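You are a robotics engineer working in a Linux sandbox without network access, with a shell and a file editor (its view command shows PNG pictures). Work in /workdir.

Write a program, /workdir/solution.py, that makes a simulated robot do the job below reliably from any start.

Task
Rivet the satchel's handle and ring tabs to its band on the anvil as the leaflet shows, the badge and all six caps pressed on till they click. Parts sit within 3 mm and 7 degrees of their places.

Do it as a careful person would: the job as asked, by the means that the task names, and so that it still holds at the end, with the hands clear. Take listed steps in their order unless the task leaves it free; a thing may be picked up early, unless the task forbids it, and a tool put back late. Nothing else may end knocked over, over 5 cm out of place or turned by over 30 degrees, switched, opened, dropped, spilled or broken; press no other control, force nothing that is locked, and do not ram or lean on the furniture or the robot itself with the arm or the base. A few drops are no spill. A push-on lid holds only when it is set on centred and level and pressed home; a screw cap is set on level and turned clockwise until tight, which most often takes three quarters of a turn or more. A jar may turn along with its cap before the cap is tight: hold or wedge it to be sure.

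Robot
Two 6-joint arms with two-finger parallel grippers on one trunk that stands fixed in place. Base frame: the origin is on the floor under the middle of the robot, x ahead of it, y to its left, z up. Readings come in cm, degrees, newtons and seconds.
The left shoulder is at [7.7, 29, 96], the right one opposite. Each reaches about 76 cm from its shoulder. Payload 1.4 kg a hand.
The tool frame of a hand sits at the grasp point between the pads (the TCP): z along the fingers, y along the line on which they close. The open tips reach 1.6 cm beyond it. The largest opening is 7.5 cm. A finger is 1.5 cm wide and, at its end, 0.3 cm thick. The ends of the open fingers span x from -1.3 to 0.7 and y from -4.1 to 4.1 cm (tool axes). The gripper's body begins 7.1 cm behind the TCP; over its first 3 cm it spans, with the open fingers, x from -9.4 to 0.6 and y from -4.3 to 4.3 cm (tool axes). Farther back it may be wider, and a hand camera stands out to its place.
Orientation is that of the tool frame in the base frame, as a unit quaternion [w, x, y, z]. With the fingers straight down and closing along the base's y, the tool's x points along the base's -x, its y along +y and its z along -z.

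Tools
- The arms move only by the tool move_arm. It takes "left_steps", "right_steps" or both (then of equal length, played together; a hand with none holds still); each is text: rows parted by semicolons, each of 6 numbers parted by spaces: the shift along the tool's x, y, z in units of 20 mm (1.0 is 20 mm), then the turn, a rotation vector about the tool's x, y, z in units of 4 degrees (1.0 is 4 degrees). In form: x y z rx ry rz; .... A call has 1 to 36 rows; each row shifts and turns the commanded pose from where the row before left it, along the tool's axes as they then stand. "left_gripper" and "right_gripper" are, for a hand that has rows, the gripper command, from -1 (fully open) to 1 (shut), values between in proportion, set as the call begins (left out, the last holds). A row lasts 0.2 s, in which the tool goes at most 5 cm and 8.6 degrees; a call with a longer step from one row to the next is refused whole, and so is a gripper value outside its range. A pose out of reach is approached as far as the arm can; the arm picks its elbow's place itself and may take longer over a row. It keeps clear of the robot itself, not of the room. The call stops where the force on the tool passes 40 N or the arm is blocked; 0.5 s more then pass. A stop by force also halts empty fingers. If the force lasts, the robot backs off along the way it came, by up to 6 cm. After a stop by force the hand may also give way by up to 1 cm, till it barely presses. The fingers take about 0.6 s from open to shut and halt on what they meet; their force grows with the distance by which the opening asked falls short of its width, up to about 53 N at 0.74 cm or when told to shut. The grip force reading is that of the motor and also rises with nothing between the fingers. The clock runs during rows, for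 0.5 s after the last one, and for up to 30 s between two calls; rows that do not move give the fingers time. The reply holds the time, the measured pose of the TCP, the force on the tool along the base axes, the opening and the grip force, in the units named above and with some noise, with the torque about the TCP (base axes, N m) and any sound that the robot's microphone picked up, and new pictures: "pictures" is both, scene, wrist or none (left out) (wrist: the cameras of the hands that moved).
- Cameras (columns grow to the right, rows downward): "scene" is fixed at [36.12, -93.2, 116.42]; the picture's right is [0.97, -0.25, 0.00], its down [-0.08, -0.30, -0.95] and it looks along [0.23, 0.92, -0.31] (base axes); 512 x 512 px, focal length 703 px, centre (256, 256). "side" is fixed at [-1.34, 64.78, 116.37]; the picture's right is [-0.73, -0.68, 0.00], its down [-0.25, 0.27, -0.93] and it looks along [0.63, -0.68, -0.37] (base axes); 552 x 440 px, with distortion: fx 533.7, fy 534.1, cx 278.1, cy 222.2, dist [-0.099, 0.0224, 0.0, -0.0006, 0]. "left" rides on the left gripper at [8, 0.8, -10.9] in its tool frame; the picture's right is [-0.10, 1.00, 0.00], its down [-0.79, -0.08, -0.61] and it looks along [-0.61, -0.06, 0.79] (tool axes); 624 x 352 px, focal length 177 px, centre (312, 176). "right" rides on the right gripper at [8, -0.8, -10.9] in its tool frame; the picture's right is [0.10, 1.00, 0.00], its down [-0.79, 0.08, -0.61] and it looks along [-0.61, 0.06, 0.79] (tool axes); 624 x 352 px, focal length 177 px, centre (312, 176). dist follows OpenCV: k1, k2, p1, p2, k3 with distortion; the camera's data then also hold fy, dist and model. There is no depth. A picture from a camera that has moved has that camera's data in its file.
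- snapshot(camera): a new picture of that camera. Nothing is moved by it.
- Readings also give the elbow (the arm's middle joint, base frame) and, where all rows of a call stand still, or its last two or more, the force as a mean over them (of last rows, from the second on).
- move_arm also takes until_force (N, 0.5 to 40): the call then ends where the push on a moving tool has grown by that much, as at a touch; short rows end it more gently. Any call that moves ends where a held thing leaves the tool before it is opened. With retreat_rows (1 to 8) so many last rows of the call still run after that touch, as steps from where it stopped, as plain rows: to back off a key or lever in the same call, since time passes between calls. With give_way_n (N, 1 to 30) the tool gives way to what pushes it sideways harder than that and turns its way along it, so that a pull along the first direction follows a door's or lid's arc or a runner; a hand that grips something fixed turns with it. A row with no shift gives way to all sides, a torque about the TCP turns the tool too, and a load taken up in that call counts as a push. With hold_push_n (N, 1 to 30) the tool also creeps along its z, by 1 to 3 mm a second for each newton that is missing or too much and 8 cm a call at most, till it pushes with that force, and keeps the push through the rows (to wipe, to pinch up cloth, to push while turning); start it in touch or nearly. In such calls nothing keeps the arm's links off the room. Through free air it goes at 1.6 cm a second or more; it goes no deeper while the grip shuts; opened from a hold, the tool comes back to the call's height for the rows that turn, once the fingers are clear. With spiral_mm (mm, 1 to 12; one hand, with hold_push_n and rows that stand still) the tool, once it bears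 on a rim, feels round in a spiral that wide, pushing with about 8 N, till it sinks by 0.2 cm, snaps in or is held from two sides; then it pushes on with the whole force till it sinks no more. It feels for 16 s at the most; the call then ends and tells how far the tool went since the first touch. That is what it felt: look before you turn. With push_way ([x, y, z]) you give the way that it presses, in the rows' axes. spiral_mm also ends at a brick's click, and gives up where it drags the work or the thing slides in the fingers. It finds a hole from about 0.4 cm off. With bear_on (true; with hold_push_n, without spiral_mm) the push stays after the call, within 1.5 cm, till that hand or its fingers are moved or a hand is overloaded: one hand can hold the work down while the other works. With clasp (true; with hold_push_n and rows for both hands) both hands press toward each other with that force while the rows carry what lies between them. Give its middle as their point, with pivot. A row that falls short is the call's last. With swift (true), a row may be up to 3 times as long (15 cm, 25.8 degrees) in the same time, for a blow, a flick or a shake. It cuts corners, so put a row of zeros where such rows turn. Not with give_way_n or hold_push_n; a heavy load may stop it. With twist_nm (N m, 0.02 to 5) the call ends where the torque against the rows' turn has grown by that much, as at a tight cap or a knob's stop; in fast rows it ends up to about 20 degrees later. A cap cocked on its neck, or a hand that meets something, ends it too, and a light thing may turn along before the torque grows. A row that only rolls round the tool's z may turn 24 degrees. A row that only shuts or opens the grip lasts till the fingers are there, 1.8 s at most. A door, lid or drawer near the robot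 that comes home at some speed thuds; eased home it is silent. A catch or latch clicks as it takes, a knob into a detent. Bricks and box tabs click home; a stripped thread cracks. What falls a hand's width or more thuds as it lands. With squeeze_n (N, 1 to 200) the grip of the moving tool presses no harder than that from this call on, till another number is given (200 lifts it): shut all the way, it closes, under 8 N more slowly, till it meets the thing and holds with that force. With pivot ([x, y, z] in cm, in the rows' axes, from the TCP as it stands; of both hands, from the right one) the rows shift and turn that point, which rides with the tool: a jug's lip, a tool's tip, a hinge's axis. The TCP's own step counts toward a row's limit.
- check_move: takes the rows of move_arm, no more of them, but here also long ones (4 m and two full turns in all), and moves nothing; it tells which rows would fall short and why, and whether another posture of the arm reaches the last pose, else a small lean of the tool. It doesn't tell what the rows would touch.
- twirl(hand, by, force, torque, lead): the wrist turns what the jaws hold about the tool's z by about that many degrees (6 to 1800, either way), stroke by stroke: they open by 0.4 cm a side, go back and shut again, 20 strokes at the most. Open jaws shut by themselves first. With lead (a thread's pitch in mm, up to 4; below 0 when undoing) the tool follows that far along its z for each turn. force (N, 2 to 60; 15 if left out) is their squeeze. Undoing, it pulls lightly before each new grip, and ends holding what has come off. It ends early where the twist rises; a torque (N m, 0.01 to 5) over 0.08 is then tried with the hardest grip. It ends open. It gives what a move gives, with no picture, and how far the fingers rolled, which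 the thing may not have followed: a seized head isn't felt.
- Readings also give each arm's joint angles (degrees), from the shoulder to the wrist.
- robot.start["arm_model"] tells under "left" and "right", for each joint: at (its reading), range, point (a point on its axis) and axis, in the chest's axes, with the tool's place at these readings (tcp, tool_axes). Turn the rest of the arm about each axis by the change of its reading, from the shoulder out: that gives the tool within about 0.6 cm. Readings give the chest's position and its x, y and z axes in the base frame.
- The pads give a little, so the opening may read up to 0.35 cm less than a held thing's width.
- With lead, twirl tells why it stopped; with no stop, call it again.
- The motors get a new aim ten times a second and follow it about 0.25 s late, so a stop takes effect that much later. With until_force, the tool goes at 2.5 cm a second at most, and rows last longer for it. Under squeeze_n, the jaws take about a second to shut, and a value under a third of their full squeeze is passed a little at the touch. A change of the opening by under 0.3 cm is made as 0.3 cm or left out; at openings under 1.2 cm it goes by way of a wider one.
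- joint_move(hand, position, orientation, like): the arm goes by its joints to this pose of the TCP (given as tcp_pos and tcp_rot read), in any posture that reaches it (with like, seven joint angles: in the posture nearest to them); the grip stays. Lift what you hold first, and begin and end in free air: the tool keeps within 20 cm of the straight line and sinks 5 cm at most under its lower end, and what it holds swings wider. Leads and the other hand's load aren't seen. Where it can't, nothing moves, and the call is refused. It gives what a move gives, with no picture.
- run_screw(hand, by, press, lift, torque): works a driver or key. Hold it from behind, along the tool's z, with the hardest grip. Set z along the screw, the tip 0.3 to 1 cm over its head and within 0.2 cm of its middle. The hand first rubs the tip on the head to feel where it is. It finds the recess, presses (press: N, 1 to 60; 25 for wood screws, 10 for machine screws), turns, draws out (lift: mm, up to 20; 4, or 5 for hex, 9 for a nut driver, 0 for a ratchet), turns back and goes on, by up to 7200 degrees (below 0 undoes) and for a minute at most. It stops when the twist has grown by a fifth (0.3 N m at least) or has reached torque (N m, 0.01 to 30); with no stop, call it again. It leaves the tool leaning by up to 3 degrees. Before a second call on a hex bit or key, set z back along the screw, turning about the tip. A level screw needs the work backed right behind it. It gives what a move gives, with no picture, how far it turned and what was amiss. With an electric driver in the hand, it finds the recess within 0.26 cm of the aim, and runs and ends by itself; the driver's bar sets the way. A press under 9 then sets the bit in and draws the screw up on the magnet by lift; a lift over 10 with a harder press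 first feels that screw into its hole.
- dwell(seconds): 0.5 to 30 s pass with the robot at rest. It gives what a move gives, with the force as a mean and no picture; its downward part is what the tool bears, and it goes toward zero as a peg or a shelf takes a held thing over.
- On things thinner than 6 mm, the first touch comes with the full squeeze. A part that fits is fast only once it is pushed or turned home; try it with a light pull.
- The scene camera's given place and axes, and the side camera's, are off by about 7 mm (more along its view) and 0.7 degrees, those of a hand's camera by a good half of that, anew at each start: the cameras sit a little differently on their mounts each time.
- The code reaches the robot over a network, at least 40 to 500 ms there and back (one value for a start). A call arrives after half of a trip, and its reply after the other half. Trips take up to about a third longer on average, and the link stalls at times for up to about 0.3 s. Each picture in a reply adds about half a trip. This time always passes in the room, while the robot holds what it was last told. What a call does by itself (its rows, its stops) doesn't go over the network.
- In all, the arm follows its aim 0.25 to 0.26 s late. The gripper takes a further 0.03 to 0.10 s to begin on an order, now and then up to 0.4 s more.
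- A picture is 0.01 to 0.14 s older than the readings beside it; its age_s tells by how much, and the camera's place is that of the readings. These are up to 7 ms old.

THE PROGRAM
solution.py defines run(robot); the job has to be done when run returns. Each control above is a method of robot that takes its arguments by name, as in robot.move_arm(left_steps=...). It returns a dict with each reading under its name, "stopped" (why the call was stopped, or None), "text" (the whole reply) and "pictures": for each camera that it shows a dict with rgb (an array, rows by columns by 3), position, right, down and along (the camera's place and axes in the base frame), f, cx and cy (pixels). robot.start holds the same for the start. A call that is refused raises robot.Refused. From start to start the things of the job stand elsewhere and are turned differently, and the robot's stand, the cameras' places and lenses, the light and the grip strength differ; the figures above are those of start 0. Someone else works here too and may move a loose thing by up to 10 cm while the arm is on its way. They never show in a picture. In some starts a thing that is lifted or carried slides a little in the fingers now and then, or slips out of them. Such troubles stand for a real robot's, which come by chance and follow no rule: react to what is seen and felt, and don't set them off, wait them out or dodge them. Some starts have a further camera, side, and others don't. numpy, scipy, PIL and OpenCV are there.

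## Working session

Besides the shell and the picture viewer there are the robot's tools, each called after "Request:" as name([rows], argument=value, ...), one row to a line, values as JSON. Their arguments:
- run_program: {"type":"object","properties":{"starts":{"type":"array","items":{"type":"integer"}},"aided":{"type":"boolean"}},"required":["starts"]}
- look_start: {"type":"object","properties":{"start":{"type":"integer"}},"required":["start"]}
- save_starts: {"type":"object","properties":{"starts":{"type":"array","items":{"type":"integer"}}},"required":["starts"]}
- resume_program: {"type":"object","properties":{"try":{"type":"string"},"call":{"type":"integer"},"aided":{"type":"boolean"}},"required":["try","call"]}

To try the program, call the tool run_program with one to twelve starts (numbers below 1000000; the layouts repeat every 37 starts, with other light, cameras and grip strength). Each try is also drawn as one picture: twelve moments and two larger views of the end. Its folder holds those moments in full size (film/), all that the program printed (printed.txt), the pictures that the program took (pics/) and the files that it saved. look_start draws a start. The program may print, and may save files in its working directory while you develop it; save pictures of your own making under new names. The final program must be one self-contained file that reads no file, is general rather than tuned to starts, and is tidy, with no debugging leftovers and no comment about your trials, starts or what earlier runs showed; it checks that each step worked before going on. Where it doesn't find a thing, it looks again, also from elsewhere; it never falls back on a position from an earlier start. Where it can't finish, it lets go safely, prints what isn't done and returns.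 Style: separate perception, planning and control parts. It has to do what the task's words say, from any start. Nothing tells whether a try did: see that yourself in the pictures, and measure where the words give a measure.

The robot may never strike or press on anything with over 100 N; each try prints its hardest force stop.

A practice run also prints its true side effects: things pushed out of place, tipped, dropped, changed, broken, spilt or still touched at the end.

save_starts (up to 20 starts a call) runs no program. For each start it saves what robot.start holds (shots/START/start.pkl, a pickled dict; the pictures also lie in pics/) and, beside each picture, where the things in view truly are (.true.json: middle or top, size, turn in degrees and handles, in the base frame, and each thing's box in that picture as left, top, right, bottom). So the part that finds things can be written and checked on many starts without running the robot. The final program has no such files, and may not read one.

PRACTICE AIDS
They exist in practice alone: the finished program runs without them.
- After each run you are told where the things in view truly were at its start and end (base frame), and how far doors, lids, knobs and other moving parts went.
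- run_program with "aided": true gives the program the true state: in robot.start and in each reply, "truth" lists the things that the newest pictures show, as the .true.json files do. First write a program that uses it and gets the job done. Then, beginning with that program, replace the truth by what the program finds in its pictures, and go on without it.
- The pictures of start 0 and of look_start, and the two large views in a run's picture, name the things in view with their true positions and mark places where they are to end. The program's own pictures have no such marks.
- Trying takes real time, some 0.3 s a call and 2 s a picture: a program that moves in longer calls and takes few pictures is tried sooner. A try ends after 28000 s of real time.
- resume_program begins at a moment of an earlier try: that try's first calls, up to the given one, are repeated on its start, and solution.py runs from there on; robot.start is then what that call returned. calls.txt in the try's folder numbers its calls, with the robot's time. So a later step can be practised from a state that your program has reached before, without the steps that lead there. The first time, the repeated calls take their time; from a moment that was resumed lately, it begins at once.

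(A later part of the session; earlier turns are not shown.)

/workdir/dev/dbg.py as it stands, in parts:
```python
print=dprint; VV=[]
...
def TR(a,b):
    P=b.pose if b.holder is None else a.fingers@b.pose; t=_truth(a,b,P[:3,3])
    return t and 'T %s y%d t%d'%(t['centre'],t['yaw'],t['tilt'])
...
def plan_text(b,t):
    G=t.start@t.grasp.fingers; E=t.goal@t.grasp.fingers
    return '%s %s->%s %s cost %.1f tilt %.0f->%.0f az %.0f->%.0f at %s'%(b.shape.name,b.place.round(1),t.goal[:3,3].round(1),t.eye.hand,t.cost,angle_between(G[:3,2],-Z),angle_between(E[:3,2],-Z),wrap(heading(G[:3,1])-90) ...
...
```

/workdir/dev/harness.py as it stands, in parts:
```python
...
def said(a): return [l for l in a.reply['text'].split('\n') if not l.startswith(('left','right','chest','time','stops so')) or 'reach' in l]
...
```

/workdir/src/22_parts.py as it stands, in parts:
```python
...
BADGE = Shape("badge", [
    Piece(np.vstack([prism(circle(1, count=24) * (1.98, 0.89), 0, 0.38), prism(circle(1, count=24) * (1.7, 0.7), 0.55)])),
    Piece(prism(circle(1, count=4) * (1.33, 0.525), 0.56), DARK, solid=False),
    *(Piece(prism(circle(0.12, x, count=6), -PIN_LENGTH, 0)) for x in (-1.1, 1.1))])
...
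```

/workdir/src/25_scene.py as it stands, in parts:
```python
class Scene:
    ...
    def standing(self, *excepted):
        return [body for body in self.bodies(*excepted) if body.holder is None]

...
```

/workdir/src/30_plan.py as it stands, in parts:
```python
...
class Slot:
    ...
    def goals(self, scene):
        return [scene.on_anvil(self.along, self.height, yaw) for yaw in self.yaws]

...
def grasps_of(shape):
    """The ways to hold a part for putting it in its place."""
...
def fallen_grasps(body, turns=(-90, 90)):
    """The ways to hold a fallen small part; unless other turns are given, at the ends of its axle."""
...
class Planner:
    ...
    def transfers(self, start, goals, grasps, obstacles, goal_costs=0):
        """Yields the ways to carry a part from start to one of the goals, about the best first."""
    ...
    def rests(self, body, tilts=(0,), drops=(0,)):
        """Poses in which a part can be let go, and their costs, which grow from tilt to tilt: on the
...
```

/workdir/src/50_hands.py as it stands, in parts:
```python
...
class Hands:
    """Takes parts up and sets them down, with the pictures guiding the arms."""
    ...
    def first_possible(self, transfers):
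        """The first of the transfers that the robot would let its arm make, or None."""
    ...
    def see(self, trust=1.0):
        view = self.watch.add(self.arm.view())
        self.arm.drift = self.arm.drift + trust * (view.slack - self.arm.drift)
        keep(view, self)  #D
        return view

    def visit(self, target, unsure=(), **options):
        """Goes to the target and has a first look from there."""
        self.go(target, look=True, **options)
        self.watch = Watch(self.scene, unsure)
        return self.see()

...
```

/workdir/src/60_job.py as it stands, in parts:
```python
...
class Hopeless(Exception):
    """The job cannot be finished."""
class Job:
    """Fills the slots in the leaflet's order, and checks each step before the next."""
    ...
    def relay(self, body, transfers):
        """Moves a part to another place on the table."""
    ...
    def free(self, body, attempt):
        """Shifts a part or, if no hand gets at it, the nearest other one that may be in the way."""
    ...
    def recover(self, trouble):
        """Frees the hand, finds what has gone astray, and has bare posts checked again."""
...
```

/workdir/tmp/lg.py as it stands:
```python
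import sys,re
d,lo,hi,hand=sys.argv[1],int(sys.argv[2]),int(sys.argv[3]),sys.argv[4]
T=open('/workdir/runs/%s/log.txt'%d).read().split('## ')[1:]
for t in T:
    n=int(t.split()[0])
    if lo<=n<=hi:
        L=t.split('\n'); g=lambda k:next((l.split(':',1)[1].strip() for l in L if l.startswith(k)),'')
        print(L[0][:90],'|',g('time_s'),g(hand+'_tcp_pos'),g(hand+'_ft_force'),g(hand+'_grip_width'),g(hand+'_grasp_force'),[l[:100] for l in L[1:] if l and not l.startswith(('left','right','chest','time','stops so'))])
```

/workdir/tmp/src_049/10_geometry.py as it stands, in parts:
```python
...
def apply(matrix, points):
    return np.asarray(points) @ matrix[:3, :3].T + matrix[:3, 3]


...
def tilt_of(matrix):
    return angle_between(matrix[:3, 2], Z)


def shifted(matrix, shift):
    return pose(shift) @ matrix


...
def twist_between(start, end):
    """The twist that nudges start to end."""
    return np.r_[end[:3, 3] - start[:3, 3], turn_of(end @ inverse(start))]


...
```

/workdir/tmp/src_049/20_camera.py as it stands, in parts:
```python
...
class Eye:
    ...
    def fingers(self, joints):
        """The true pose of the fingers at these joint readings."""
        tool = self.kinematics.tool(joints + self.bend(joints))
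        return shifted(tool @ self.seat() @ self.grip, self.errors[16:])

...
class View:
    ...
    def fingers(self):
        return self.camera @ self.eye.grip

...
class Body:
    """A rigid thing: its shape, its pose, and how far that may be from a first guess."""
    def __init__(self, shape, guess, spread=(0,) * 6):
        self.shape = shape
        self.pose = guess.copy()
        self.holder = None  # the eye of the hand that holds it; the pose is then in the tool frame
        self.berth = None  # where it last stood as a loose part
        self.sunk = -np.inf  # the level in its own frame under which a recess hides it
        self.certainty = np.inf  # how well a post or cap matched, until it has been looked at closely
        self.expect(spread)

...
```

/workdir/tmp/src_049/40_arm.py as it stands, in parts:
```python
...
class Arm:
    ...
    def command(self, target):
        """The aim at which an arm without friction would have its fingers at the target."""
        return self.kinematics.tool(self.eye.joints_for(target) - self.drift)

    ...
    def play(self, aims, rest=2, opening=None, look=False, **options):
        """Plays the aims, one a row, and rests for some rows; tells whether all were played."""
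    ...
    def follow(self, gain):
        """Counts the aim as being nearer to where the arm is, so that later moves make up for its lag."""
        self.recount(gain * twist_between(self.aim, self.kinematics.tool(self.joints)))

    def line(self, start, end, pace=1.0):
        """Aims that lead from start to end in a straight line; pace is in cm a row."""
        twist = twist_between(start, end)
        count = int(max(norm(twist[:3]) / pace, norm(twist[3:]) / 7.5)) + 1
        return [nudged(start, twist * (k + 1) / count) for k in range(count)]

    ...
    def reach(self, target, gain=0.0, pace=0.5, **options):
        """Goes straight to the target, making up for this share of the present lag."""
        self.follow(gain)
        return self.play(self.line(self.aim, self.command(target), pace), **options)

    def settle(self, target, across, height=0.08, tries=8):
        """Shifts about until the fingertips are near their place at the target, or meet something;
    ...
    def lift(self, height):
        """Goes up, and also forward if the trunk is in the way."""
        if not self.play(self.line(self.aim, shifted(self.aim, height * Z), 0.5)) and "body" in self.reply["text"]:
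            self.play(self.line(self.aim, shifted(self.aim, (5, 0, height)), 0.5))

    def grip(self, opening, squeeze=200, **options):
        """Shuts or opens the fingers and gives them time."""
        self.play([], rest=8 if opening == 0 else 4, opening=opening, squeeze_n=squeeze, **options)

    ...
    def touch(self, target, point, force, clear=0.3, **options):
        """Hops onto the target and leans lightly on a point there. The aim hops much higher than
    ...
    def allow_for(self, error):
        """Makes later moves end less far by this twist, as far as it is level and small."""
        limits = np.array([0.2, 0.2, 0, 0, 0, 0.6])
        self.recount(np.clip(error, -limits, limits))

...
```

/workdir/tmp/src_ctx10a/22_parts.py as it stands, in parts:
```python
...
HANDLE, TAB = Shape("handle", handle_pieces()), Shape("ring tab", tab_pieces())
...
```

```bash
cd /workdir && sed -i 's/# how well a post or cap matched, until/# how well a small part matched, until/' src/20_camera.py && cat > dev/x_badge.py <<'E'

_survey=Job.survey
def _badge(job): return next((b for b in job.scene.loose if b.shape is BADGE),None)
def _tip(job,tilts):
    b=_badge(job); rests,costs=job.planner.rests(b,tilts,(0.05,0.25))
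    job.relay(b,job.planner.transfers(b.pose,rests,fallen_grasps(b),job.scene.standing(b),costs))
def survey(job):
    _survey(job)
    for rep in range(2):
        try:
            for k in range(4):
                b=_badge(job); t=tilt_of(b.pose); print('XB tipping from',t)
                if t>150: break
                _tip(job,(90,86,82,78) if t<60 else (170,160,150,135))
            for k in range(6):
                b=_badge(job); print('XB righting from',tilt_of(b.pose),TR(job.hands.arm,b))
                if tilt_of(b.pose)<=35: break
                job.free(b,k)
        except Trouble as e:
            try: job.recover(e)
            except Trouble as e: print('XB again',e)
        except Exception: print(_tb.format_exc())
    print('XB end',_badge(job) and tilt_of(_badge(job).pose),'call',job.hands.arm.robot.n)
Job.survey=survey
_take=Job.take_for; _done=[]
def _report(arm,tag):
    if arm.reply['stopped'] or 'heard' in arm.reply['text']: print('XS SPIKE',tag,said(arm),arm.fingers[:3,3],'call',arm.robot.n); return True
def take_for(job,slot):
    if slot.shape is TAB: raise Hopeless('test over')
    if slot.shape is BADGE and not _done:
        _done.append(1); h=job.hands; goal=slot.goals(job.scene)[0]
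        t=h.first_possible(job.planner.transfers(goal,[goal],[g for g in grasps_of(BADGE) if g.width<2],job.scene.standing()))
        print('XS',plan_text(Body(BADGE,goal),t)); arm=h.arm; F=goal@t.grasp.fingers
        h.visit(shifted(F,3*Z),opening=1.7); arm.reach(shifted(F,1.2*Z),1); arm.reach(shifted(F,0.6*Z),0.6,look=True); h.see()
        for dz in (-0.14,-0.3,-0.45):
            T=shifted(F,dz*Z); arm.reach(T,0.4); arm.settle(T,0.15); zs=[]
            for k in range(40):
                top=arm.command(shifted(T,1.0*Z)); dn=arm.command(T)
                arm.play([*arm.line(arm.aim,top,.5),*arm.line(top,dn,.3)] if k%2 else [],rest=3,opening=(1.7,2.6)[k//2%2])
                zs.append(arm.fingers[2,3]-F[2,3])
                if _report(arm,'empty %.2f'%dz): arm.lift(1); arm.reach(T,0); arm.settle(T,0.15)
                elif k%2: arm.follow(0.4)
            print('XS level',dz,np.percentile(zs,[5,50,95]),arm.force,'call',arm.robot.n)
        arm.lift(3)
    return _take(job,slot)
Job.take_for=take_for
_let=Hands.let_go
def let_go(h):
    if h.held.shape is BADGE and h.held.pose is not None and len(_done)==1 and (h.arm.fingers@h.held.pose)[2,3]>76.5:
        _done.append(1); arm=h.arm; T=arm.fingers; p=apply(T,h.held.place); zs=[]
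        for k in range(50):
            arm.touch(T,p,3.0,0.3); zs.append(arm.fingers[2,3]-T[2,3])
            if _report(arm,'dab'): arm.lift(1); arm.reach(shifted(T,.5*Z),.5)
            else: arm.allow_for(0.4*twist_between(T,arm.fingers))
            if arm.opening<1: break
        print('XS dabs',np.array(zs),'call',arm.robot.n)
        for k in range(30):
            if arm.opening<1: break
            arm.reach(shifted(arm.fingers,0.1*Z),opening=h.width+0.9,rest=3); z=arm.fingers[2,3]-T[2,3]
            if _report(arm,'open'): break
            arm.settle(T,0.1); arm.grip(0,30); print('XS cycle',k,'%.2f'%z,arm.opening,arm.fingers[:3,3]-T[:3,3])
            if _report(arm,'shut'): break
            arm.touch(T,p,3.0,0.1)
            if _report(arm,'dab2'): break
    _let(h)
Hands.let_go=let_go
E
./mk.sh dev/x_badge.py
```

```text
(no output)
```

Request:
run_program(starts=[66,67], aided=true)

```text
start 66: the program ran to its end; ended at 4592 s after 1401 calls; force stops 0; side effects: none; picture: runs/051_start66/film.png
truly, at the start (base frame, cm): stiffening strip middle [43.7, 35.8, 76.1], turned 14.0 degrees; leather band middle [45.3, 29.3, 76.2], turned 14.0 degrees; rivet post middle [41.4, 11.8, 74.8], turned 180.0 degrees; rivet post middle [27.2, -18.5, 74.8], turned 52.0 degrees; rivet post middle [30.2, -5.9, 74.8], turned 99.0 degrees; rivet post middle [29.2, -15.6, 74.8], turned -33.0 degrees; rivet post middle [56.7, -18.1, 74.8], turned 172.0 degrees; rivet post middle [53.9, 4.4, 74.8], turned 169.0 degrees; leather handle middle [59.3, -3.4, 76.7], turned -103.0 degrees; ring tab middle [49.2, 46.8, 75.5], turned 121.0 degrees; ring tab middle [30.0, 4.1, 75.5], turned 93.0 degrees; rivet cap middle [41.3, 19.9, 74.5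], turned -58.0 degrees; rivet cap middle [53.3, -11.7, 74.5], turned 170.0 degrees; rivet cap middle [39.7, -6.3, 74.5], turned 7.0 degrees; rivet cap middle [53.9, 9.9, 74.5], turned -73.0 degrees; rivet cap middle [45.6, 16.9, 75.3], turned 156.0 degrees
truly, at the end (base frame, cm): stiffening strip middle [45.9, 9.0, 76.4], turned -96.0 degrees; leather band middle [45.7, 9.1, 76.6], turned -96.0 degrees; rivet post middle [46.9, 18.6, 77.3], turned -18.0 degrees; rivet post middle [45.2, 1.7, 75.7], turned 154.0 degrees; rivet post middle [47.2, 21.1, 77.3], turned -123.0 degrees; rivet post middle [46.4, 16.5, 77.5], turned 85.0 degrees; rivet post middle [45.2, -0.5, 75.5], turned 121.0 degrees; rivet post middle [44.7, -5.0, 75.2], turned 172.0 degrees; leather handle middle [59.3, -3.4, 76.7], turned -103.0 degrees; ring tab middle [49.2, 46.8, 75.5], turned 121.0 degrees; ring tab middle [35.9, 10.0, 75.5], turned 58.0 degrees; rivet cap middle [41.3, 19.9, 74.5], turned -58.0 degrees; rivet cap middle [53.3, -11.7, 74.5], turned 170.0 degrees; rivet cap middle [39.7, -6.3, 74.5], turned 7.0 degrees; rivet cap middle [57.0, 8.0, 74.5], turned -155.0 degrees; rivet cap middle [41.7, -1.0, 74.5], turned 141.0 degrees

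start 67: the program ran to its end; ended at 4412 s after 1403 calls; force stops 2, the hardest at 40 N; side effects: sh badge on the floor; picture: runs/051_start67/film.png
truly, at the start (base frame, cm): stiffening strip middle [38.1, 37.9, 76.1], turned -3.0 degrees; leather band middle [37.8, 31.2, 76.2], turned -3.0 degrees; rivet post middle [34.9, 18.9, 74.8], turned 109.0 degrees; rivet post middle [25.3, 8.3, 74.8], turned 178.0 degrees; rivet post middle [25.5, -6.7, 74.8], turned 41.0 degrees; rivet post middle [40.4, 12.7, 75.6], turned 73.0 degrees; rivet post middle [59.1, 6.9, 74.8], turned 89.0 degrees; rivet post middle [41.8, -10.1, 76.0], turned -127.0 degrees; leather handle middle [51.4, 12.3, 76.7], turned -103.0 degrees; ring tab middle [30.1, 22.4, 75.5], turned 12.0 degrees; ring tab middle [27.7, 15.2, 75.5], turned -27.0 degrees; rivet cap middle [58.6, -12.5, 74.5], turned 48.0 degrees; rivet cap middle [34.3, -3.5, 74.5], turned 101.0 degrees; rivet cap middle [29.0, -6.7, 74.5], turned 174.0 degrees; rivet cap middle [29.7, 5.3, 74.5], turned -51.0 degrees; rivet cap middle [24.1, -17.5, 74.5], turned -50.0 degrees
truly, at the end (base frame, cm): stiffening strip middle [42.4, 9.1, 76.7], turned -90.0 degrees; leather band middle [47.1, 9.5, 74.8], turned -96.0 degrees; rivet post middle [42.4, 21.1, 77.2], turned -135.0 degrees; rivet post middle [42.4, 18.6, 77.2], turned -104.0 degrees; rivet post middle [42.4, 16.5, 77.2], turned 126.0 degrees; rivet post middle [42.4, 1.5, 77.2], turned 125.0 degrees; rivet post middle [42.4, -0.6, 77.2], turned 14.0 degrees; rivet post middle [42.4, -3.1, 77.2], turned -12.0 degrees; leather handle middle [51.4, 12.3, 76.7], turned -103.0 degrees; ring tab middle [30.1, 22.4, 75.5], turned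 12.0 degrees; ring tab middle [27.7, 15.2, 75.5], turned -27.0 degrees; rivet cap middle [58.6, -12.5, 74.5], turned 48.0 degrees; rivet cap middle [34.4, -3.5, 74.5], turned 99.0 degrees; rivet cap middle [29.0, -6.7, 74.5], turned 174.0 degrees; rivet cap middle [29.7, 5.3, 74.5], turned -51.0 degrees; rivet cap middle [24.1, -17.5, 74.5], turned -50.0 degrees
```

```bash
cd /workdir; for s in 66 67; do echo == $s; grep -n "^XB\|^XS\|TROUBLE\|RELAY\|EXAMINED badge\|LOST\|STEP DONE\|Error\|HEARD\|shut w.*3.92\|PLAN badge\|RESULT badge" runs/051_start$s/dev.txt | cut -c1-220 | head -90; done
```

```text
== 66
22:XB tipping from 9.357624084564523e-08
23:RELAY badge [36.9  3.5 75.4]->[31.8 -0.7 74.9] left cost 0.8 tilt 51->35 az 12->45 at [-0.  -0.3  0.4] tilt 0 -> 86
27: shut w 3.85 of 3.92 []
37:EXAMINED badge [32.  -0.7 74.9] t86 9.00 -> badge [32.1 -0.6 74. ] t0 0.00 3 None call 130
79:AttributeError: 'NoneType' object has no attribute 'pose'
85:AttributeError: 'NoneType' object has no attribute 'pose'
87:XB end None call 212
88:RELAY cap [45.8 17.3 74.8]->[41.8 -0.7 74. ] left cost 5.8 tilt 20->20 az -0->-15 at [-0.4  0.   0.3] tilt 0 -> 0
99:RELAY cap [50.1  9.4 74.8]->[31.8 -0.7 74. ] left cost 3.9 tilt 0->0 az -0->0 at [0.3 0.  0.1] tilt 0 -> 0
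132:EXAMINED badge [33.2  0.4 74.5] t177 0.85 -> badge [33.2  0.5 74.5] t177 0.89 3 None call 326
148:RELAY cap [32.3 -0.5 74.4]->[35.9 -4.7 74.3] right cost 3.7 tilt 33->33 az 33->150 at [-0.1 -0.   0.2] tilt 90 -> 24
159:RELAY cap [34.7 -4.4 75. ]->[35.7 21.3 74.7] left cost 1.6 tilt 51->33 az 30->-105 at [ 0.3 -0.   0.3] tilt 180 -> 96
170:RELAY cap [36.9 21.  74.6]->[33.8  9.3 74.3] left cost 2.2 tilt 33->33 az -106->60 at [ 0.1 -0.   0.1] tilt 90 -> 24
181:RELAY cap [34.7  8.2 74.6]->[35.9 -4.7 74.2] left cost 0.7 tilt 33->45 az 65->-120 at [0.2 0.  0.4] tilt 90 -> 12
186:TROUBLE a cap is not where it should be call 500
191:RELAY cap [34.7  8.1 74.6]->[35.7 21.3 74.2] left cost 0.7 tilt 45->33 az -114->-105 at [-0.  0.  0.] tilt 90 -> 12
206:RELAY cap [35.5 18.  74.5]->[35.9 -4.7 74.3] left cost 2.3 tilt 21->45 az 83->-120 at [0.2 0.  0.4] tilt 90 -> 24
280:STEP DONE the post at 12.1 cm from the anvil's middle call 659 real 1670
338:STEP DONE the post at -12.1 cm from the anvil's middle call 729 real 1819
382:  gleam 0.49  gleam 0.51  gleam 0.50  gleam 0.56  gleam 0.54  gleam 0.47  gleam 0.57  gleam 0.54  gleam 0.47  gleam 0.53  gleam 0.49  gleam 0.47  gleam 0.52  gleam 0.48STEP DONE the strip at 0.0 cm from the anvil's m
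387: shut w 3.92 of 4.06 []
401:STEP DONE the band at 0.0 cm from the anvil's middle call 789 real 2001
402:XS badge [47.8  9.4 77.2]->[47.8  9.4 77.2] left cost 0.0 tilt 10->10 az -90->-90 at [-0.4  0.   0.4]
403:XS level -0.14 [-0.34 -0.21  0.03] [-0.05 -0.09  0.15] call 836
404:XS level -0.3 [-0.38 -0.34 -0.14] [-0.26 -0.06  0.47] call 878
405:XS level -0.45 [-0.42 -0.4  -0.36] [-0.4   0.2   2.14] call 919
406:RELAY badge [33.2  0.5 74.5]->[39.9 -2.7 75.2] left cost 5.1 tilt 27->53 az 45->31 at [-0.   0.1  0.2] tilt 178 -> 99
410: shut w 3.81 of 3.92 []
420:EXAMINED badge [39.8 -2.6 75.2] t99 9.00 -> badge [39.9 -2.6 74. ] t0 0.00 3 None call 952
802:EXAMINED badge [40.8 -2.1 74.5] t178 1.05 -> badge [40.8 -2.1 74.5] t177 1.04 3 None call 1127
805:RELAY badge [40.8 -2.1 74.5]->[31.7 25.3 75.2] left cost 1.2 tilt 45->37 az 34->-90 at [ 0.  -0.1 -0.1] tilt 178 -> 96
809: shut w 3.85 of 3.92 []
819:EXAMINED badge [31.8 25.3 75.2] t96 9.00 -> badge [31.8 25.1 74.8] t90 1.01 3 None call 1157
820:RELAY badge [31.8 25.1 74.8]->[31.7 21.3 74.6] left cost 2.1 tilt 45->33 az -90->-101 at [-0.   0.  -0.2] tilt 90 -> 12
824: shut w 3.85 of 3.92 []
834:EXAMINED badge [31.7 21.3 74.6] t12 9.00 -> badge [31.8 21.3 74.3] t15 0.73 3 None call 1183
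835:PLAN badge at 0.0 cm from  badge [31.8 21.3 74.3]->[47.8  9.4 77.2] left cost 0.2 tilt 16->0 az -15->-90 at [-0.1  0.   0.3]
856:XS dabs [ 0.05  0.13  0.13  0.11  0.13  0.02 -0.   -0.05 -0.    0.12  0.11 -0.05 -0.05  0.09 -0.05 -0.05 -0.07 -0.07 -0.07  0.09 -0.05 -0.05  0.06  0.07 -0.08 -0.09  0.06  0.06  0.02 -0.07 -0.08  0.04 -0.09
858:XS cycle 0 -0.21 1.66 [0.03 0.03 0.01]
859:XS cycle 1 0.10 1.66 [ 0.07  0.05 -0.02]
860:XS cycle 2 0.05 1.74 [-0.02 -0.06 -0.15]
861:XS cycle 3 -0.16 0.0 [0.01 0.06 0.21]
862: RESULT badge at 0.0 cm from  q 0.45 [ -0.01  -0.13   0.16 -22.06 -16.63  -5.05] None call 1283
863:TROUBLE a badge is not where it should be call 1283
1159:    if s.n==LIMIT: raise RuntimeError('call limit')
1161:RuntimeError: call limit
== 67
23:XB tipping from 1.325281898442899e-07
24:TROUBLE no hand gets at a badge call 122
25:XB tipping from 1.325281898442899e-07
26:TROUBLE no hand gets at a badge call 123
27:XB end 1.325281898442899e-07 call 124
81:STEP DONE the post at 12.1 cm from the anvil's middle call 194 real 525
129:STEP DONE the post at -12.1 cm from the anvil's middle call 260 real 676
137:LOST strip 0.0 [37.89 37.87 79.5 ] ['stopped in row 7 (left hand): the held thing left the tool; the commanded pose is now the measured one'] T [37.9, 37.8, 76.1] y-3 t0
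138:TROUBLE a strip is not where it should be call 269
147:STEP DONE the post at 12.1 cm from the anvil's middle call 285 real 738
151:STEP DONE the post at -12.1 cm from the anvil's middle call 292 real 752
155:TROUBLE a strip is not where it should be call 295
183:STEP DONE the post at 12.1 cm from the anvil's middle call 358 real 1029
187:STEP DONE the post at -12.1 cm from the anvil's middle call 364 real 1043
215:  gleam 0.51  gleam 0.48  gleam 0.49  gleam 0.56  gleam 0.48  gleam 0.53  gleam 0.45  gleam 0.53  gleam 0.51  gleam 0.54  gleam 0.52  gleam 0.52STEP DONE the strip at 0.0 cm from the anvil's middle call 395 real 1132
230:STEP DONE the band at 0.0 cm from the anvil's middle call 420 real 1206
231:XS badge [42.2  8.9 77.2]->[42.2  8.9 77.2] left cost 0.0 tilt 5->5 az -90->-90 at [-0.2  0.   0.3]
232:XS level -0.14 [-0.29 -0.16  0.04] [ 0.07 -0.02  0.45] call 471
233:XS SPIKE empty -0.30 ['stopped in row 3 (left hand): the force on the tool passed its limit at 40 N (the readings are from after the stop); the commanded pose is now the measured one'] [41.93  8.94 79.16] call 506
234:XS level -0.3 [-0.32 -0.28 -0.19] [-0.54  0.28  2.69] call 515
235:XS level -0.45 [-0.38 -0.36 -0.23] [-0.82 -0.51  8.17] call 560
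236:PLAN badge at 0.0 cm from  badge [27.4 -1.2 75.4]->[42.2  8.9 77.2] left cost 0.4 tilt 20->20 az -111->-90 at [-0.5  0.   0.5]
251:XS SPIKE dab ['stopped in row 2 (left hand): the force on the tool passed its limit at 40 N (the readings are from after the stop); the commanded pose is now the measured one'] [42.26  9.01 79.06] call 621
252:XS dabs [ 0.14  0.1   0.09  0.09  0.06  0.06  0.04  0.06  0.04  0.03  0.02  0.02  0.03 -0.    0.   -0.01 -0.03 -0.02 -0.04 -0.05 -0.06 -0.06 -0.09 -0.09 -0.09 -0.07 -0.07 -0.07 -0.09 -0.09 -0.09 -0.08 -0.09
254:XS cycle 0 0.12 1.69 [-0.03 -0.04  0.05]
255:XS cycle 1 -0.20 1.67 [ 0.07 -0.12  0.06]
256:XS cycle 2 0.18 1.65 [-0.01 -0.11  0.06]
257:XS cycle 3 -0.06 1.67 [ 0.01 -0.12 -0.11]
258:XS cycle 4 -0.28 1.67 [ 0.07 -0.1  -0.1 ]
259:XS cycle 5 -0.07 1.67 [-0.08 -0.05 -0.08]
260:XS SPIKE dab2 ['stopped in row 5 (left hand): the held thing left the tool; the commanded pose is now the measured one'] [42.51  8.89 79.75] call 659
261: RESULT badge at 0.0 cm from  q 0.97 [ -0.08  -0.21  -0.02  -0.37 -17.35  -3.09] None call 668
262:PLAN badge at 0.0 cm from  badge [42.2  9.1 77.2]->[42.2  8.9 77.2] left cost 15.0 tilt 27->10 az -3->-0 at [ 0.  -0.4  0.4]
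266: shut w 3.83 of 3.92 []
382:TROUBLE the badge does not go into its place call 729
390:EXAMINED badge [27.5 -1.3 75.4] t0 9.00 -> badge [27.7 -1.6 75.8] t70 0.27 3 None call 748
408:EXAMINED badge [29.8 -2.2 74.6] t175 1.00 -> badge [29.8 -2.3 74.7] t176 0.97 3 None call 760
411:RELAY badge [29.8 -2.3 74.7]->[34.2  2.9 74.6] right cost 6.7 tilt 9->9 az -23->120 at [ 0.  -0.1  0.4] tilt 176 -> 176
415: shut w 3.83 of 3.92 []
425:EXAMINED badge [34.1  2.8 74.6] t176 9.00 -> badge [34.1  3.  74.5] t175 0.86 3 None call 789
426:RELAY badge [34.1  3.  74.5]->[34.2 18.9 75. ] left cost 2.4 tilt 45->34 az -61->-106 at [ 0.  -0.1 -0.1] tilt 175 -> 96
430: shut w 3.81 of 3.92 []
440:EXAMINED badge [34.3 18.9 75. ] t96 9.00 -> badge [34.5 19.3 75.2] t168 0.04 3 None call 820
659:EXAMINED badge [34.9 20.1 74.5] t176 1.11 -> badge [34.9 20.1 74.5] t178 1.05 3 None call 934
662:RELAY badge [34.9 20.1 74.5]->[26.2  8.9 75.5] left cost 8.3 tilt 39->37 az -113->-0 at [ 0.  -0.2 -0. ] tilt 178 -> 102
666: shut w 3.83 of 3.92 []
676:EXAMINED badge [26.1  8.8 75.5] t102 9.00 -> badge [26.   8.8 74. ] t0 0.00 3 None call 956
829:EXAMINED badge [25.4  8.9 74.2] t40 1.09 -> badge [25.   8.9 74.6] t177 1.14 3 None call 1061
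832:RELAY badge [25.   8.9 74.6]->[32.2 10.9 74.6] left cost 45.6 tilt 21->21 az 2->-120 at [-0.  -0.1  0.2] tilt 178 -> 178
836: shut w 3.83 of 3.92 []
846:EXAMINED badge [32.2 11.  74.6] t177 9.00 -> badge [32.2 11.1 74.5] t178 1.06 3 None call 1092
847:RELAY badge [32.2 11.1 74.5]->[32.2 -7.1 75.5] right cost 2.4 tilt 45->38 az 64->105 at [ 0.  -0.1 -0.1] tilt 178 -> 96
851: shut w 3.85 of 3.92 []
861:EXAMINED badge [32.2 -7.3 75.5] t96 9.00 -> badge [32.3 -7.2 74.9] t89 0.95 3 None call 1123
862:TROUBLE no badge can be taken up call 1123
863:RELAY badge [32.3 -7.2 74.9]->[26.2  6.9 74.4] right cost 2.3 tilt 39->26 az 104->-40 at [ 0.  -0.  -0.2] tilt 89 -> 24
867: shut w 3.83 of 3.92 []
877:EXAMINED badge [26.1  7.2 74.4] t24 9.00 -> badge [26.5  6.9 74.3] t19 0.96 3 None call 1151
878:PLAN badge at 0.0 cm from  badge [26.5  6.9 74.3]->[42.2  8.9 77.2] left cost 0.7 tilt 22->10 az 44->-90 at [0.4 0.  0.4]
998:TROUBLE the badge does not go into its place call 1220
1000:TROUBLE the left arm was stopped on its way call 1223
1001:LOST badge 0.0 [31.86  8.97 85.88] [] None
1002:TROUBLE a badge is not where it should be call 1224
1028:EXAMINED badge [22.6 11.6 74.5] t179 1.03 -> badge [22.6 11.6 74.6] t177 1.11 3 None call 1246
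1031:RELAY badge [22.6 11.6 74.6]->[26.2  6.9 75. ] right cost 1.4 tilt 33->48 az -35->119 at [0.  0.1 0.2] tilt 177 -> 96
1035:    HEARD heard: thud call 1262
1036: shut w 0.00 of 3.92 ['heard: thud']
1038:TROUBLE a badge is not where it should be call 1263
1336:    if s.n==LIMIT: raise RuntimeError('call limit')
1338:RuntimeError: call limit
```

```bash
cd /workdir && sed -n '252,253p;878,1003p' runs/051_start67/dev.txt | grep -v "tried" | cut -c1-200 | awk '!/in hand/ || NR<14 || NR%9==0'; python3 tmp/lg.py 051_start67 1218 1225 left | cut -c1-250
```

```text
XS dabs [ 0.14  0.1   0.09  0.09  0.06  0.06  0.04  0.06  0.04  0.03  0.02  0.02  0.03 -0.    0.   -0.01 -0.03 -0.02 -0.04 -0.05 -0.06 -0.06 -0.09 -0.09 -0.09 -0.07 -0.07 -0.07 -0.09 -0.09 -0.09 -0.08
 -0.08 -0.09 -0.07 -0.06 -0.09 -0.06 -0.08 -0.08  0.08 -0.08 -0.25 -0.24 -0.26 -0.24 -0.25 -0.25 -0.24] call 631
PLAN badge at 0.0 cm from  badge [26.5  6.9 74.3]->[42.2  8.9 77.2] left cost 0.7 tilt 22->10 az 44->-90 at [0.4 0.  0.4]
 seen [ 0.08  0.1  -0.   -0.    0.    0.58] [0.96] None
  belies 27 0.96
 at grasp err [ 0.02  0.05  0.22 -0.11  0.15  0.05] [-0.56  1.11  7.08]
 shut w 1.67 of 1.76 []
  in hand [-0.05 -0.32  0.01 -0.    0.01 -0.02] w 1.67 None
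  belies 25 1.00
  in hand [1.0] [ 0.   -0.   -0.    0.    0.37 -0.  ] w 1.67 None
  in hand [1.0] [ 0.   -0.   -0.    0.01  0.35  0.01] w 1.67 None
  in hand [1.0] [ 0.   -0.   -0.    0.01  0.32 -0.  ] w 1.67 None
   dab [-0.27  0.2  -0.53] seen [-0.27  0.21 -0.54  0.19  0.77 -0.01] h 76.89 [ 0.5 -0.2  2.9]
   levelled [0.03 0.35 0.41] None
   dab [ 0.28  0.02 -0.04] seen [ 0.33  0.07 -0.05  0.15 -0.3   0.36] h 77.38 [-0.8  0.3  3.9]
   dab [ 0.14 -0.01 -0.05] seen [ 0.16 -0.01 -0.05 -0.08 -0.06  0.16] h 77.38 [-0.1  0.   3.8]
   dab [ 0.09  0.02 -0.04] seen [ 0.08  0.01 -0.04  0.1  -0.12 -0.01] h 77.39 [-0.7  0.7  2.8]
   dab [ 0.09 -0.1  -0.05] seen [ 0.1  -0.1  -0.06 -0.31 -0.14 -0.11] h 77.38 [-0.3  0.2  2.6]
   dab [ 0.08 -0.06 -0.05] seen [ 0.09 -0.07 -0.05 -0.29 -0.29 -0.09] h 77.38 [0.4 0.3 4.7]
   dab [ 0.02 -0.06 -0.06] seen [ 0.   -0.09 -0.05 -0.35 -0.05 -0.17] h 77.37 [ 0.8 -0.4  4. ]
  in hand [0.9] [ 0.05  0.01 -0.    0.01  0.87  0.03] w 1.67 None
   dab [ 0.   -0.05 -0.07] seen [-0.01 -0.09 -0.07 -0.13 -0.19 -0.14] h 77.36 [ 1.2 -0.8  4.6]
   dab [ 0.03 -0.1  -0.03] seen [ 0.03 -0.12 -0.05 -0.26 -0.42 -0.19] h 77.39 [ 0.8 -0.7  4.5]
   dab [-0.02  0.04 -0.09] seen [-0.01  0.02 -0.05 -0.18  0.11  0.07] h 77.37 [-0.3  0.5  3.5]
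   levelled [0.   0.05 0.06] None
   dab [ 0.08  0.06 -0.  ] seen [ 0.1   0.07  0.01  0.73 -0.3   0.12] h 77.42 [-1.1  0.6  5. ]
   dab [ 0.03 -0.12 -0.  ] seen [ 0.07 -0.1   0.01  0.05 -0.32 -0.04] h 77.42 [-1.   0.2  3.5]
   dab [-0.1  -0.03 -0.01] seen [-0.13 -0.05 -0.01 -0.01  0.05 -0.14] h 77.41 [-0.2 -0.2  5.5]
   dab [ 0.03  0.01 -0.02] seen [ 0.03 -0.   -0.    0.05 -0.04 -0.01] h 77.40 [-0.2 -0.1  4. ]
   dab [-0.02  0.03 -0.02] seen [-0.    0.02 -0.    0.09 -0.23 -0.13] h 77.39 [-0.3  0.2  5.6]
  in hand [0.87] [ 0.03 -0.   -0.01  0.    1.32  0.01] w 1.67 None
   dab [ 0.08  0.04 -0.  ] seen [ 0.12  0.08 -0.   -0.09 -0.17  0.01] h 77.39 [-0.2  0.5  4.7]
   dab [ 0.03  0.17 -0.01] seen [ 0.01  0.17 -0.02 -0.06 -0.13  0.13] h 77.39 [ 0.4 -0.1  5.1]
   dab [0.09 0.09 0.01] seen [ 0.09  0.09 -0.   -0.15 -0.07  0.08] h 77.42 [ 0.7 -0.3  5.4]
   dab [-0.03 -0.1  -0.04] seen [-0.01 -0.08 -0.01  0.21  0.09 -0.17] h 77.40 [-1.   0.8  3. ]
   levelled [0.   0.02 0.02] None
   dab [ 0.08  0.01 -0.02] seen [ 0.08  0.07  0.01  1.16 -0.04 -0.03] h 77.42 [ 0.4 -0.3  5.3]
   dab [-0.13 -0.22  0.01] seen [-0.11 -0.24  0.02 -0.19 -0.12 -0.09] h 77.43 [ 0.4 -0.6  5. ]
   dab [-0.04 -0.1  -0.01] seen [-0.02 -0.08  0.01 -0.33  0.02 -0.19] h 77.41 [-0.3  0.4  5.4]
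   dab [-0.05 -0.14  0.01] seen [-0.06 -0.17  0.01 -0.11  0.05 -0.12] h 77.42 [ 0.  -0.6  5.6]
  in hand [0.86] [ 0.02  0.   -0.01  0.01  1.25  0.02] w 1.67 None
   dab [ 0.04 -0.07 -0.03] seen [ 0.03 -0.07 -0.    0.05  0.04 -0.24] h 77.38 [-0.8  0.4  4.6]
   dab [0.06 0.23 0.02] seen [ 0.07  0.21  0.01 -0.16 -0.11  0.23] h 77.41 [0.2 0.3 6.2]
   dab [0.1  0.13 0.02] seen [ 0.12  0.14  0.   -0.1  -0.2   0.28] h 77.42 [-0.1  0.3  5.9]
   dab [-0.01  0.07  0.  ] seen [-0.01  0.06  0.01  0.04  0.03  0.27] h 77.40 [-0.4  0.1  4.1]
  in hand [0.86] [ 0.02 -0.   -0.02  0.    1.46  0.02] w 1.67 None
   dab [-0.05 -0.08 -0.04] seen [ 0.01 -0.07  0.   -0.07 -0.31 -0.16] h 77.40 [-0.4  0.2  4.2]
   levelled [0.   0.01 0.01] None
   dab [-0.05 -0.12 -0.  ] seen [-0.05 -0.13  0.03  1.29 -0.05 -0.14] h 77.43 [ 0.1 -0.3  4.8]
   dab [-0.07 -0.02 -0.  ] seen [-0.09  0.    0.01 -0.1  -0.01 -0.17] h 77.40 [ 0.5 -0.5  5.2]
   dab [0.02 0.02 0.  ] seen [ 0.02 -0.    0.02 -0.09  0.01  0.27] h 77.40 [ 0.3 -0.4  5.9]
  in hand [0.85] [ 0.01 -0.   -0.02  0.    1.8   0.  ] w 1.67 None
   dab [-0.04  0.05  0.01] seen [-0.03  0.08  0.02  0.01  0.22  0.11] h 77.40 [-1.2  1.2  3.9]
   dab [0.17 0.29 0.  ] seen [ 0.19  0.28  0.02 -0.08 -0.07  0.19] h 77.39 [-0.7  0.8  3.8]
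   dab [0.15 0.24 0.02] seen [ 0.12  0.21  0.01 -0.25  0.    0.4 ] h 77.40 [ 0.6 -0.3  5.5]
   dab [ 0.07  0.15 -0.01] seen [ 0.07  0.14 -0.   -0.05  0.06  0.34] h 77.37 [0.1 0.  5.3]
   dab [ 0.1  0.1 -0. ] seen [ 0.1   0.11 -0.01 -0.2  -0.2   0.14] h 77.37 [ 0.5 -0.1  5.8]
TROUBLE the badge does not go into its place call 1220
TRAVEL ['stopped in row 15 (left hand): the held thing left the tool; the commanded pose is now the measured one']
TROUBLE the left arm was stopped on its way call 1223
LOST badge 0.0 [31.86  8.97 85.88] [] None
TROUBLE a badge is not where it should be call 1224
  cand badge 1.4 [(array([28., -3.]), 0.67)]
1218 move_arm {'pictures': 'wrist'}  | 3724.0 [42.02, 9.64, 78.74] [-0.5, -0.1, 5.8] 1.67 28.2 []
1219 move_arm {'pictures': 'wrist'}  | 3727.9 [41.95, 9.56, 78.71] [0.0, 1.1, 5.5] 1.67 28.0 []
1220 move_arm {'pictures': 'wrist'}  | 3731.8 [41.98, 9.52, 78.71] [0.7, 0.6, 5.5] 1.67 28.0 []
1221 move_arm {}  | 3734.7 [41.26, 9.94, 80.17] [0.1, 0.4, -0.7] 1.67 27.4 []
1222 check_move {}  |      ['every row is in reach']
1223 move_arm {'pictures': 'wrist'}  | 3738.6 [32.05, 8.88, 83.05] [0.9, -1.0, -0.6] 0.0 0.1 ['stopped in row 15 (left hand): the held thing left the tool; the commanded pose is now the measured ']
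1224 move_arm {}  | 3741.1 [32.08, 8.94, 85.79] [-0.1, 0.4, -1.3] 0.0 0.1 []
1225 move_arm {}  | 3743.5 [32.05, 8.96, 88.85] [0.4, -0.1, -0.8] 0.0 0.0 []
```

```bash
cd /workdir && sed -n '262,300p' runs/051_start67/dev.txt | grep -v "tried" | cut -c1-200 | awk '!/in hand/ || NR<14 || NR%9==0'; echo; sed -n '835,857p' runs/051_start66/dev.txt | cut -c1-200;  sed -n '137,183p' runs/051_start67/dev.txt | cut -c1-200
```

```text
PLAN badge at 0.0 cm from  badge [42.2  9.1 77.2]->[42.2  8.9 77.2] left cost 15.0 tilt 27->10 az -3->-0 at [ 0.  -0.4  0.4]
 seen [-0.02 -0.01 -0.    0.    0.   -0.11] [0.94] None
  belies 32 0.94
 at grasp err [ 0.    0.01  0.01 -0.08  0.03 -0.03] [-0.55  0.21  0.65]
 shut w 3.83 of 3.92 []
  in hand [-0.    0.1   0.   -0.    0.    0.02] w 3.83 None
  belies 35 0.97
  in hand [0.94] [ 0.    0.   -0.    0.01  0.41 -0.02] w 3.83 None
  in hand [0.94] [ 0.    0.   -0.   -0.    0.37 -0.  ] w 3.83 None
  in hand [0.91] [-0.    0.   -0.    0.02  0.36 -0.03] w 3.83 None
   dab [-0.12  0.19 -0.2 ] seen [-0.13  0.15 -0.2   0.08  0.45  0.19] h 77.17 [-0.3  0.4  3.3]
   levelled [-0.13  0.01  0.15] None
  in hand [0.91] [ 0.04  0.    0.    0.01  0.75 -0.02] w 3.83 None
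   dab [ 0.14 -0.05 -0.06] seen [ 0.11 -0.04 -0.05 -0.25  0.76  0.05] h 77.31 [0.6 0.  4.3]
   dab [ 0.08  0.17 -0.05] seen [ 0.08  0.15 -0.04  0.01 -0.03  0.08] h 77.33 [0.1 0.3 5.4]
   dab [ 0.1   0.09 -0.04] seen [ 0.1   0.07 -0.04 -0.02 -0.16  0.17] h 77.33 [0.1 0.6 3.8]
   dab [ 0.06  0.08 -0.03] seen [ 0.06  0.09 -0.04  0.06 -0.05  0.06] h 77.34 [0.8 0.  4.4]
   dab [ 0.07  0.05 -0.04] seen [ 0.06  0.04 -0.04 -0.1  -0.1   0.03] h 77.33 [-0.1  0.4  3.1]
   dab [ 0.09 -0.04 -0.08] seen [ 0.13 -0.01 -0.06 -0.08 -0.16  0.04] h 77.29 [-0.3  0.8  3.4]
   dab [-0.04  0.06 -0.09] seen [-0.06  0.01 -0.13  0.13  0.29  0.11] h 77.27 [-0.3  0.5  3.6]
  in hand [0.94] [ 0.04  0.    0.   -0.01  0.87  0.01] w 3.83 None
   dab [-0.07  0.03 -0.12] seen [-0.09  0.05 -0.13 -0.05  0.27 -0.06] h 77.26 [0.4 0.2 5.3]
   dab [-0.09  0.06 -0.16] seen [-0.08 -0.03 -0.14  0.12  0.01 -0.23] h 77.23 [ 0.3 -0.4  2.6]

PLAN badge at 0.0 cm from  badge [31.8 21.3 74.3]->[47.8  9.4 77.2] left cost 0.2 tilt 16->0 az -15->-90 at [-0.1  0.   0.3]
 seen [-0.04 -0.01 -0.    0.    0.    0.32] [0.96] None
  belies 28 0.96
 at grasp err [-0.03  0.    0.   -0.11  0.29  0.17] [-0.69  0.36  1.81]
 shut w 1.66 of 1.76 []
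  in hand [-0.01  0.02 -0.   -0.    0.01  0.02] w 1.66 None
  belies 25 1.00
  in hand [1.0] [ 0.   -0.    0.    0.    0.39  0.01] w 1.66 None
  in hand [1.0] [ 0.   -0.    0.    0.    0.44  0.01] w 1.66 None
  in hand [1.0] [ 0.   -0.    0.    0.    0.52 -0.  ] w 1.66 None
   dab [-0.13 -0.01 -0.16] seen [-0.08 -0.04 -0.09  0.03 -0.04 -0.14] h 77.30 [ 1.2 -0.7  3. ]
   levelled [0.   0.06 0.1 ] None
  in hand [1.0] [ 0.01 -0.    0.    0.    0.65 -0.01] w 1.66 None
   dab [ 0.02 -0.11 -0.03] seen [ 0.08 -0.11  0.02  0.28 -0.33 -0.15] h 77.40 [-0.5  0.2  2. ]
    tried [ 0.07 -0.14  0.  ]
  in hand [1.0] [ 0.02 -0.    0.    0.    0.73 -0.01] w 1.66 None
   dab [-0.01 -0.15 -0.02] seen [ 0.04 -0.13  0.   -0.06 -0.36 -0.07] h 77.38 [-1.7  0.4  2.6]
    tried [ 0.19 -0.13 -0.01]
  in hand [1.0] [ 0.02  0.    0.    0.    0.8  -0.02] w 1.66 None
   dab [ 0.02 -0.05 -0.14] seen [ 0.04 -0.03 -0.12 -0.09 -0.41 -0.01] h 77.25 [ 0.8 -0.3  3.2]
  DABS badge left [-0.02 -0.02 -0.13] 3
XS dabs [ 0.05  0.13  0.13  0.11  0.13  0.02 -0.   -0.05 -0.    0.12  0.11 -0.05 -0.05  0.09 -0.05 -0.05 -0.07 -0.07 -0.07  0.09 -0.05 -0.05  0.06  0.07 -0.08 -0.09  0.06  0.06  0.02 -0.07 -0.08  0.04
  0.02 -0.08 -0.01 -0.1  -0.11  0.01 -0.12 -0.13 -0.11 -0.13 -0.13 -0.13 -0.13 -0.14 -0.16 -0.16 -0.16] call 1251
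LOST strip 0.0 [37.89 37.87 79.5 ] ['stopped in row 7 (left hand): the held thing left the tool; the commanded pose is now the measured one'] T [37.9, 37.8, 76.1] y-3 t0
TROUBLE a strip is not where it should be call 269
  cand strip 2.0 [(array([38., 38.]), 1.09), (array([33., 38.]), 0.69), (array([40., 38.]), 0.72)]
  cand strip 0 [(array([32., -9.]), 0.74), (array([ 40., -28.]), 0.53), (array([60.,  0.]), 0.71)]
  cand strip 1.2 [(array([ 40., -21.]), 1.15), (array([ 40., -17.]), 0.68), (array([ 39., -11.]), 0.59)]
ANVIL [42.2   8.86 74.  ] 89.9 call 278 cpu 103 mem ['179580', '169548']
STOCK band(37.5,31.2,76.0) handle(51.1,12.2,74.0) badge(27.4,-1.2,75.4) ring tab(26.9,15.5,74.0) ring tab(29.3,22.3,74.0) cap(29.2,5.3,74.0) cap(23.6,-17.9,74.1) cap(50.0,-1.3,73.9) cap(33.9,-3.6,74.0
 RESULT post at 12.1 cm from  q 0.75 [ 0.03  0.12 -0.11  2.87 -1.66 -0.  ] T [42.5, 21.1, 77.2] y-161 t0 call 285
 RESULT post at 9.6 cm from t q 0.92 [-0.02  0.09 -0.03 -1.92 -3.01 -0.  ] T [42.4, 18.6, 77.2] y-92 t0 call 285
 RESULT post at 7.5 cm from t q 0.90 [-0.02  0.07 -0.02  0.   -3.61  0.  ] T [42.4, 16.5, 77.2] y129 t0 call 285
STEP DONE the post at 12.1 cm from the anvil's middle call 285 real 738
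 RESULT post at -12.1 cm from q 0.92 [ 0.03 -0.08 -0.05 -0.94 -2.74 -0.  ] T [42.5, -3.1, 77.2] y-35 t0 call 292
 RESULT post at -9.6 cm from  q 0.90 [-0.07 -0.01  0.   -2.52 -1.03  0.  ] T [42.4, -0.6, 77.2] y11 t0 call 292
 RESULT post at -7.5 cm from  q 0.84 [-0.06 -0.   -0.03 -1.17  1.01  0.  ] T [42.5, 1.5, 77.2] y149 t0 call 292
STEP DONE the post at -12.1 cm from the anvil's middle call 292 real 752
PLAN strip at 0.0 cm from  strip [ 40.1 -20.9  75.2]->[42.2  8.9 76.6] right cost 2.2 tilt 20->20 az 97->90 at [ 2.7  0.  -0.2]
 seen [-0.12  0.19  0.01  0.    0.    0.08] [0.04, 0.06, 0.06, 0.08] T [37.9, 37.8, 76.1] y-3 t0
  belies 277 0.04
TROUBLE a strip is not where it should be call 295
  cand strip 2.0 [(array([36., 39.]), 0.87), (array([35., 40.]), 0.71), (array([46., 37.]), 0.76)]
  cand strip 0 [(array([ 45., -23.]), 0.75), (array([ 39., -23.]), 0.56), (array([29.,  9.]), 0.44)]
  cand strip 1.2 [(array([ 29., -13.]), 0.41), (array([37., -9.]), 0.65), (array([ 37., -24.]), 0.55)]
  cand strip 2.0 []
  cand strip 0 [(array([ 38., -23.]), 0.72), (array([16., 44.]), 0.48), (array([16., 40.]), 0.69)]
  cand strip 1.2 [(array([36., -9.]), 0.56), (array([38., -9.]), 0.53), (array([ 41., -23.]), 0.48)]
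  cand strip 2.0 []
  cand strip 0 [(array([ 35., -23.]), 0.62), (array([ 39., -23.]), 0.71), (array([38., -8.]), 0.45)]
  cand strip 1.2 [(array([ 41., -23.]), 0.5), (array([36., -9.]), 0.58), (array([ 38., -23.]), 0.47)]
  cand strip 2.0 [(array([42., 28.]), 0.6)]
  cand strip 0 [(array([ 35., -23.]), 0.61), (array([ 39., -23.]), 0.7), (array([ 21., -25.]), 0.43)]
  cand strip 1.2 [(array([ 41., -23.]), 0.49), (array([36., -9.]), 0.51), (array([ 38., -23.]), 0.46)]
  cand strip 2.0 [(array([38., 37.]), 0.73), (array([40., 36.]), 0.63)]
  cand strip 0 [(array([ 35., -23.]), 0.6), (array([ 38., -23.]), 0.63), (array([ 32., -23.]), 0.48)]
  cand strip 1.2 [(array([ 41., -23.]), 0.48), (array([36., -9.]), 0.46), (array([ 38., -23.]), 0.45)]
  cand strip 2.0 [(array([38., 38.]), 0.92), (array([36., 24.]), 0.5), (array([41., 38.]), 0.79)]
  cand strip 0 [(array([ 35., -23.]), 0.62), (array([ 38., -23.]), 0.63), (array([ 55., -24.]), 0.52)]
  cand strip 1.2 [(array([ 41., -23.]), 0.46), (array([36., -9.]), 0.44), (array([ 36., -23.]), 0.5)]
  cand strip 2.0 [(array([38., 38.]), 0.96), (array([40., 38.]), 0.83), (array([35., 38.]), 0.78)]
  cand strip 0 [(array([ 35., -23.]), 0.62), (array([ 38., -23.]), 0.63), (array([37., 26.]), 0.66)]
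  cand strip 1.2 [(array([ 41., -23.]), 0.46), (array([37., -9.]), 0.43), (array([ 36., -23.]), 0.49)]
  cand strip 2.0 [(array([38., 38.]), 1.16), (array([40., 38.]), 0.88), (array([35., 38.]), 0.86)]
ANVIL [42.2   8.86 74.  ] 89.9 call 351 cpu 196 mem ['179580', '171852']
STOCK band(37.5,31.2,76.0) handle(51.1,12.2,74.0) badge(27.4,-1.2,75.4) ring tab(26.9,15.5,74.0) ring tab(29.3,22.3,74.0) cap(29.2,5.3,74.0) cap(23.6,-17.9,74.1) cap(50.0,-1.3,73.9) cap(33.9,-3.6,74.0
 RESULT post at 12.1 cm from  q 0.72 [ 0.02  0.1  -0.11  2.39 -1.14 -0.  ] T [42.5, 21.1, 77.2] y-161 t0 call 358
 RESULT post at 9.6 cm from t q 0.90 [-0.02  0.1  -0.02 -1.3  -3.18 -0.  ] T [42.4, 18.6, 77.2] y-92 t0 call 358
 RESULT post at 7.5 cm from t q 0.86 [-0.04  0.07 -0.01  0.24 -3.27  0.  ] T [42.4, 16.5, 77.2] y129 t0 call 358
STEP DONE the post at 12.1 cm from the anvil's middle call 358 real 1029
```

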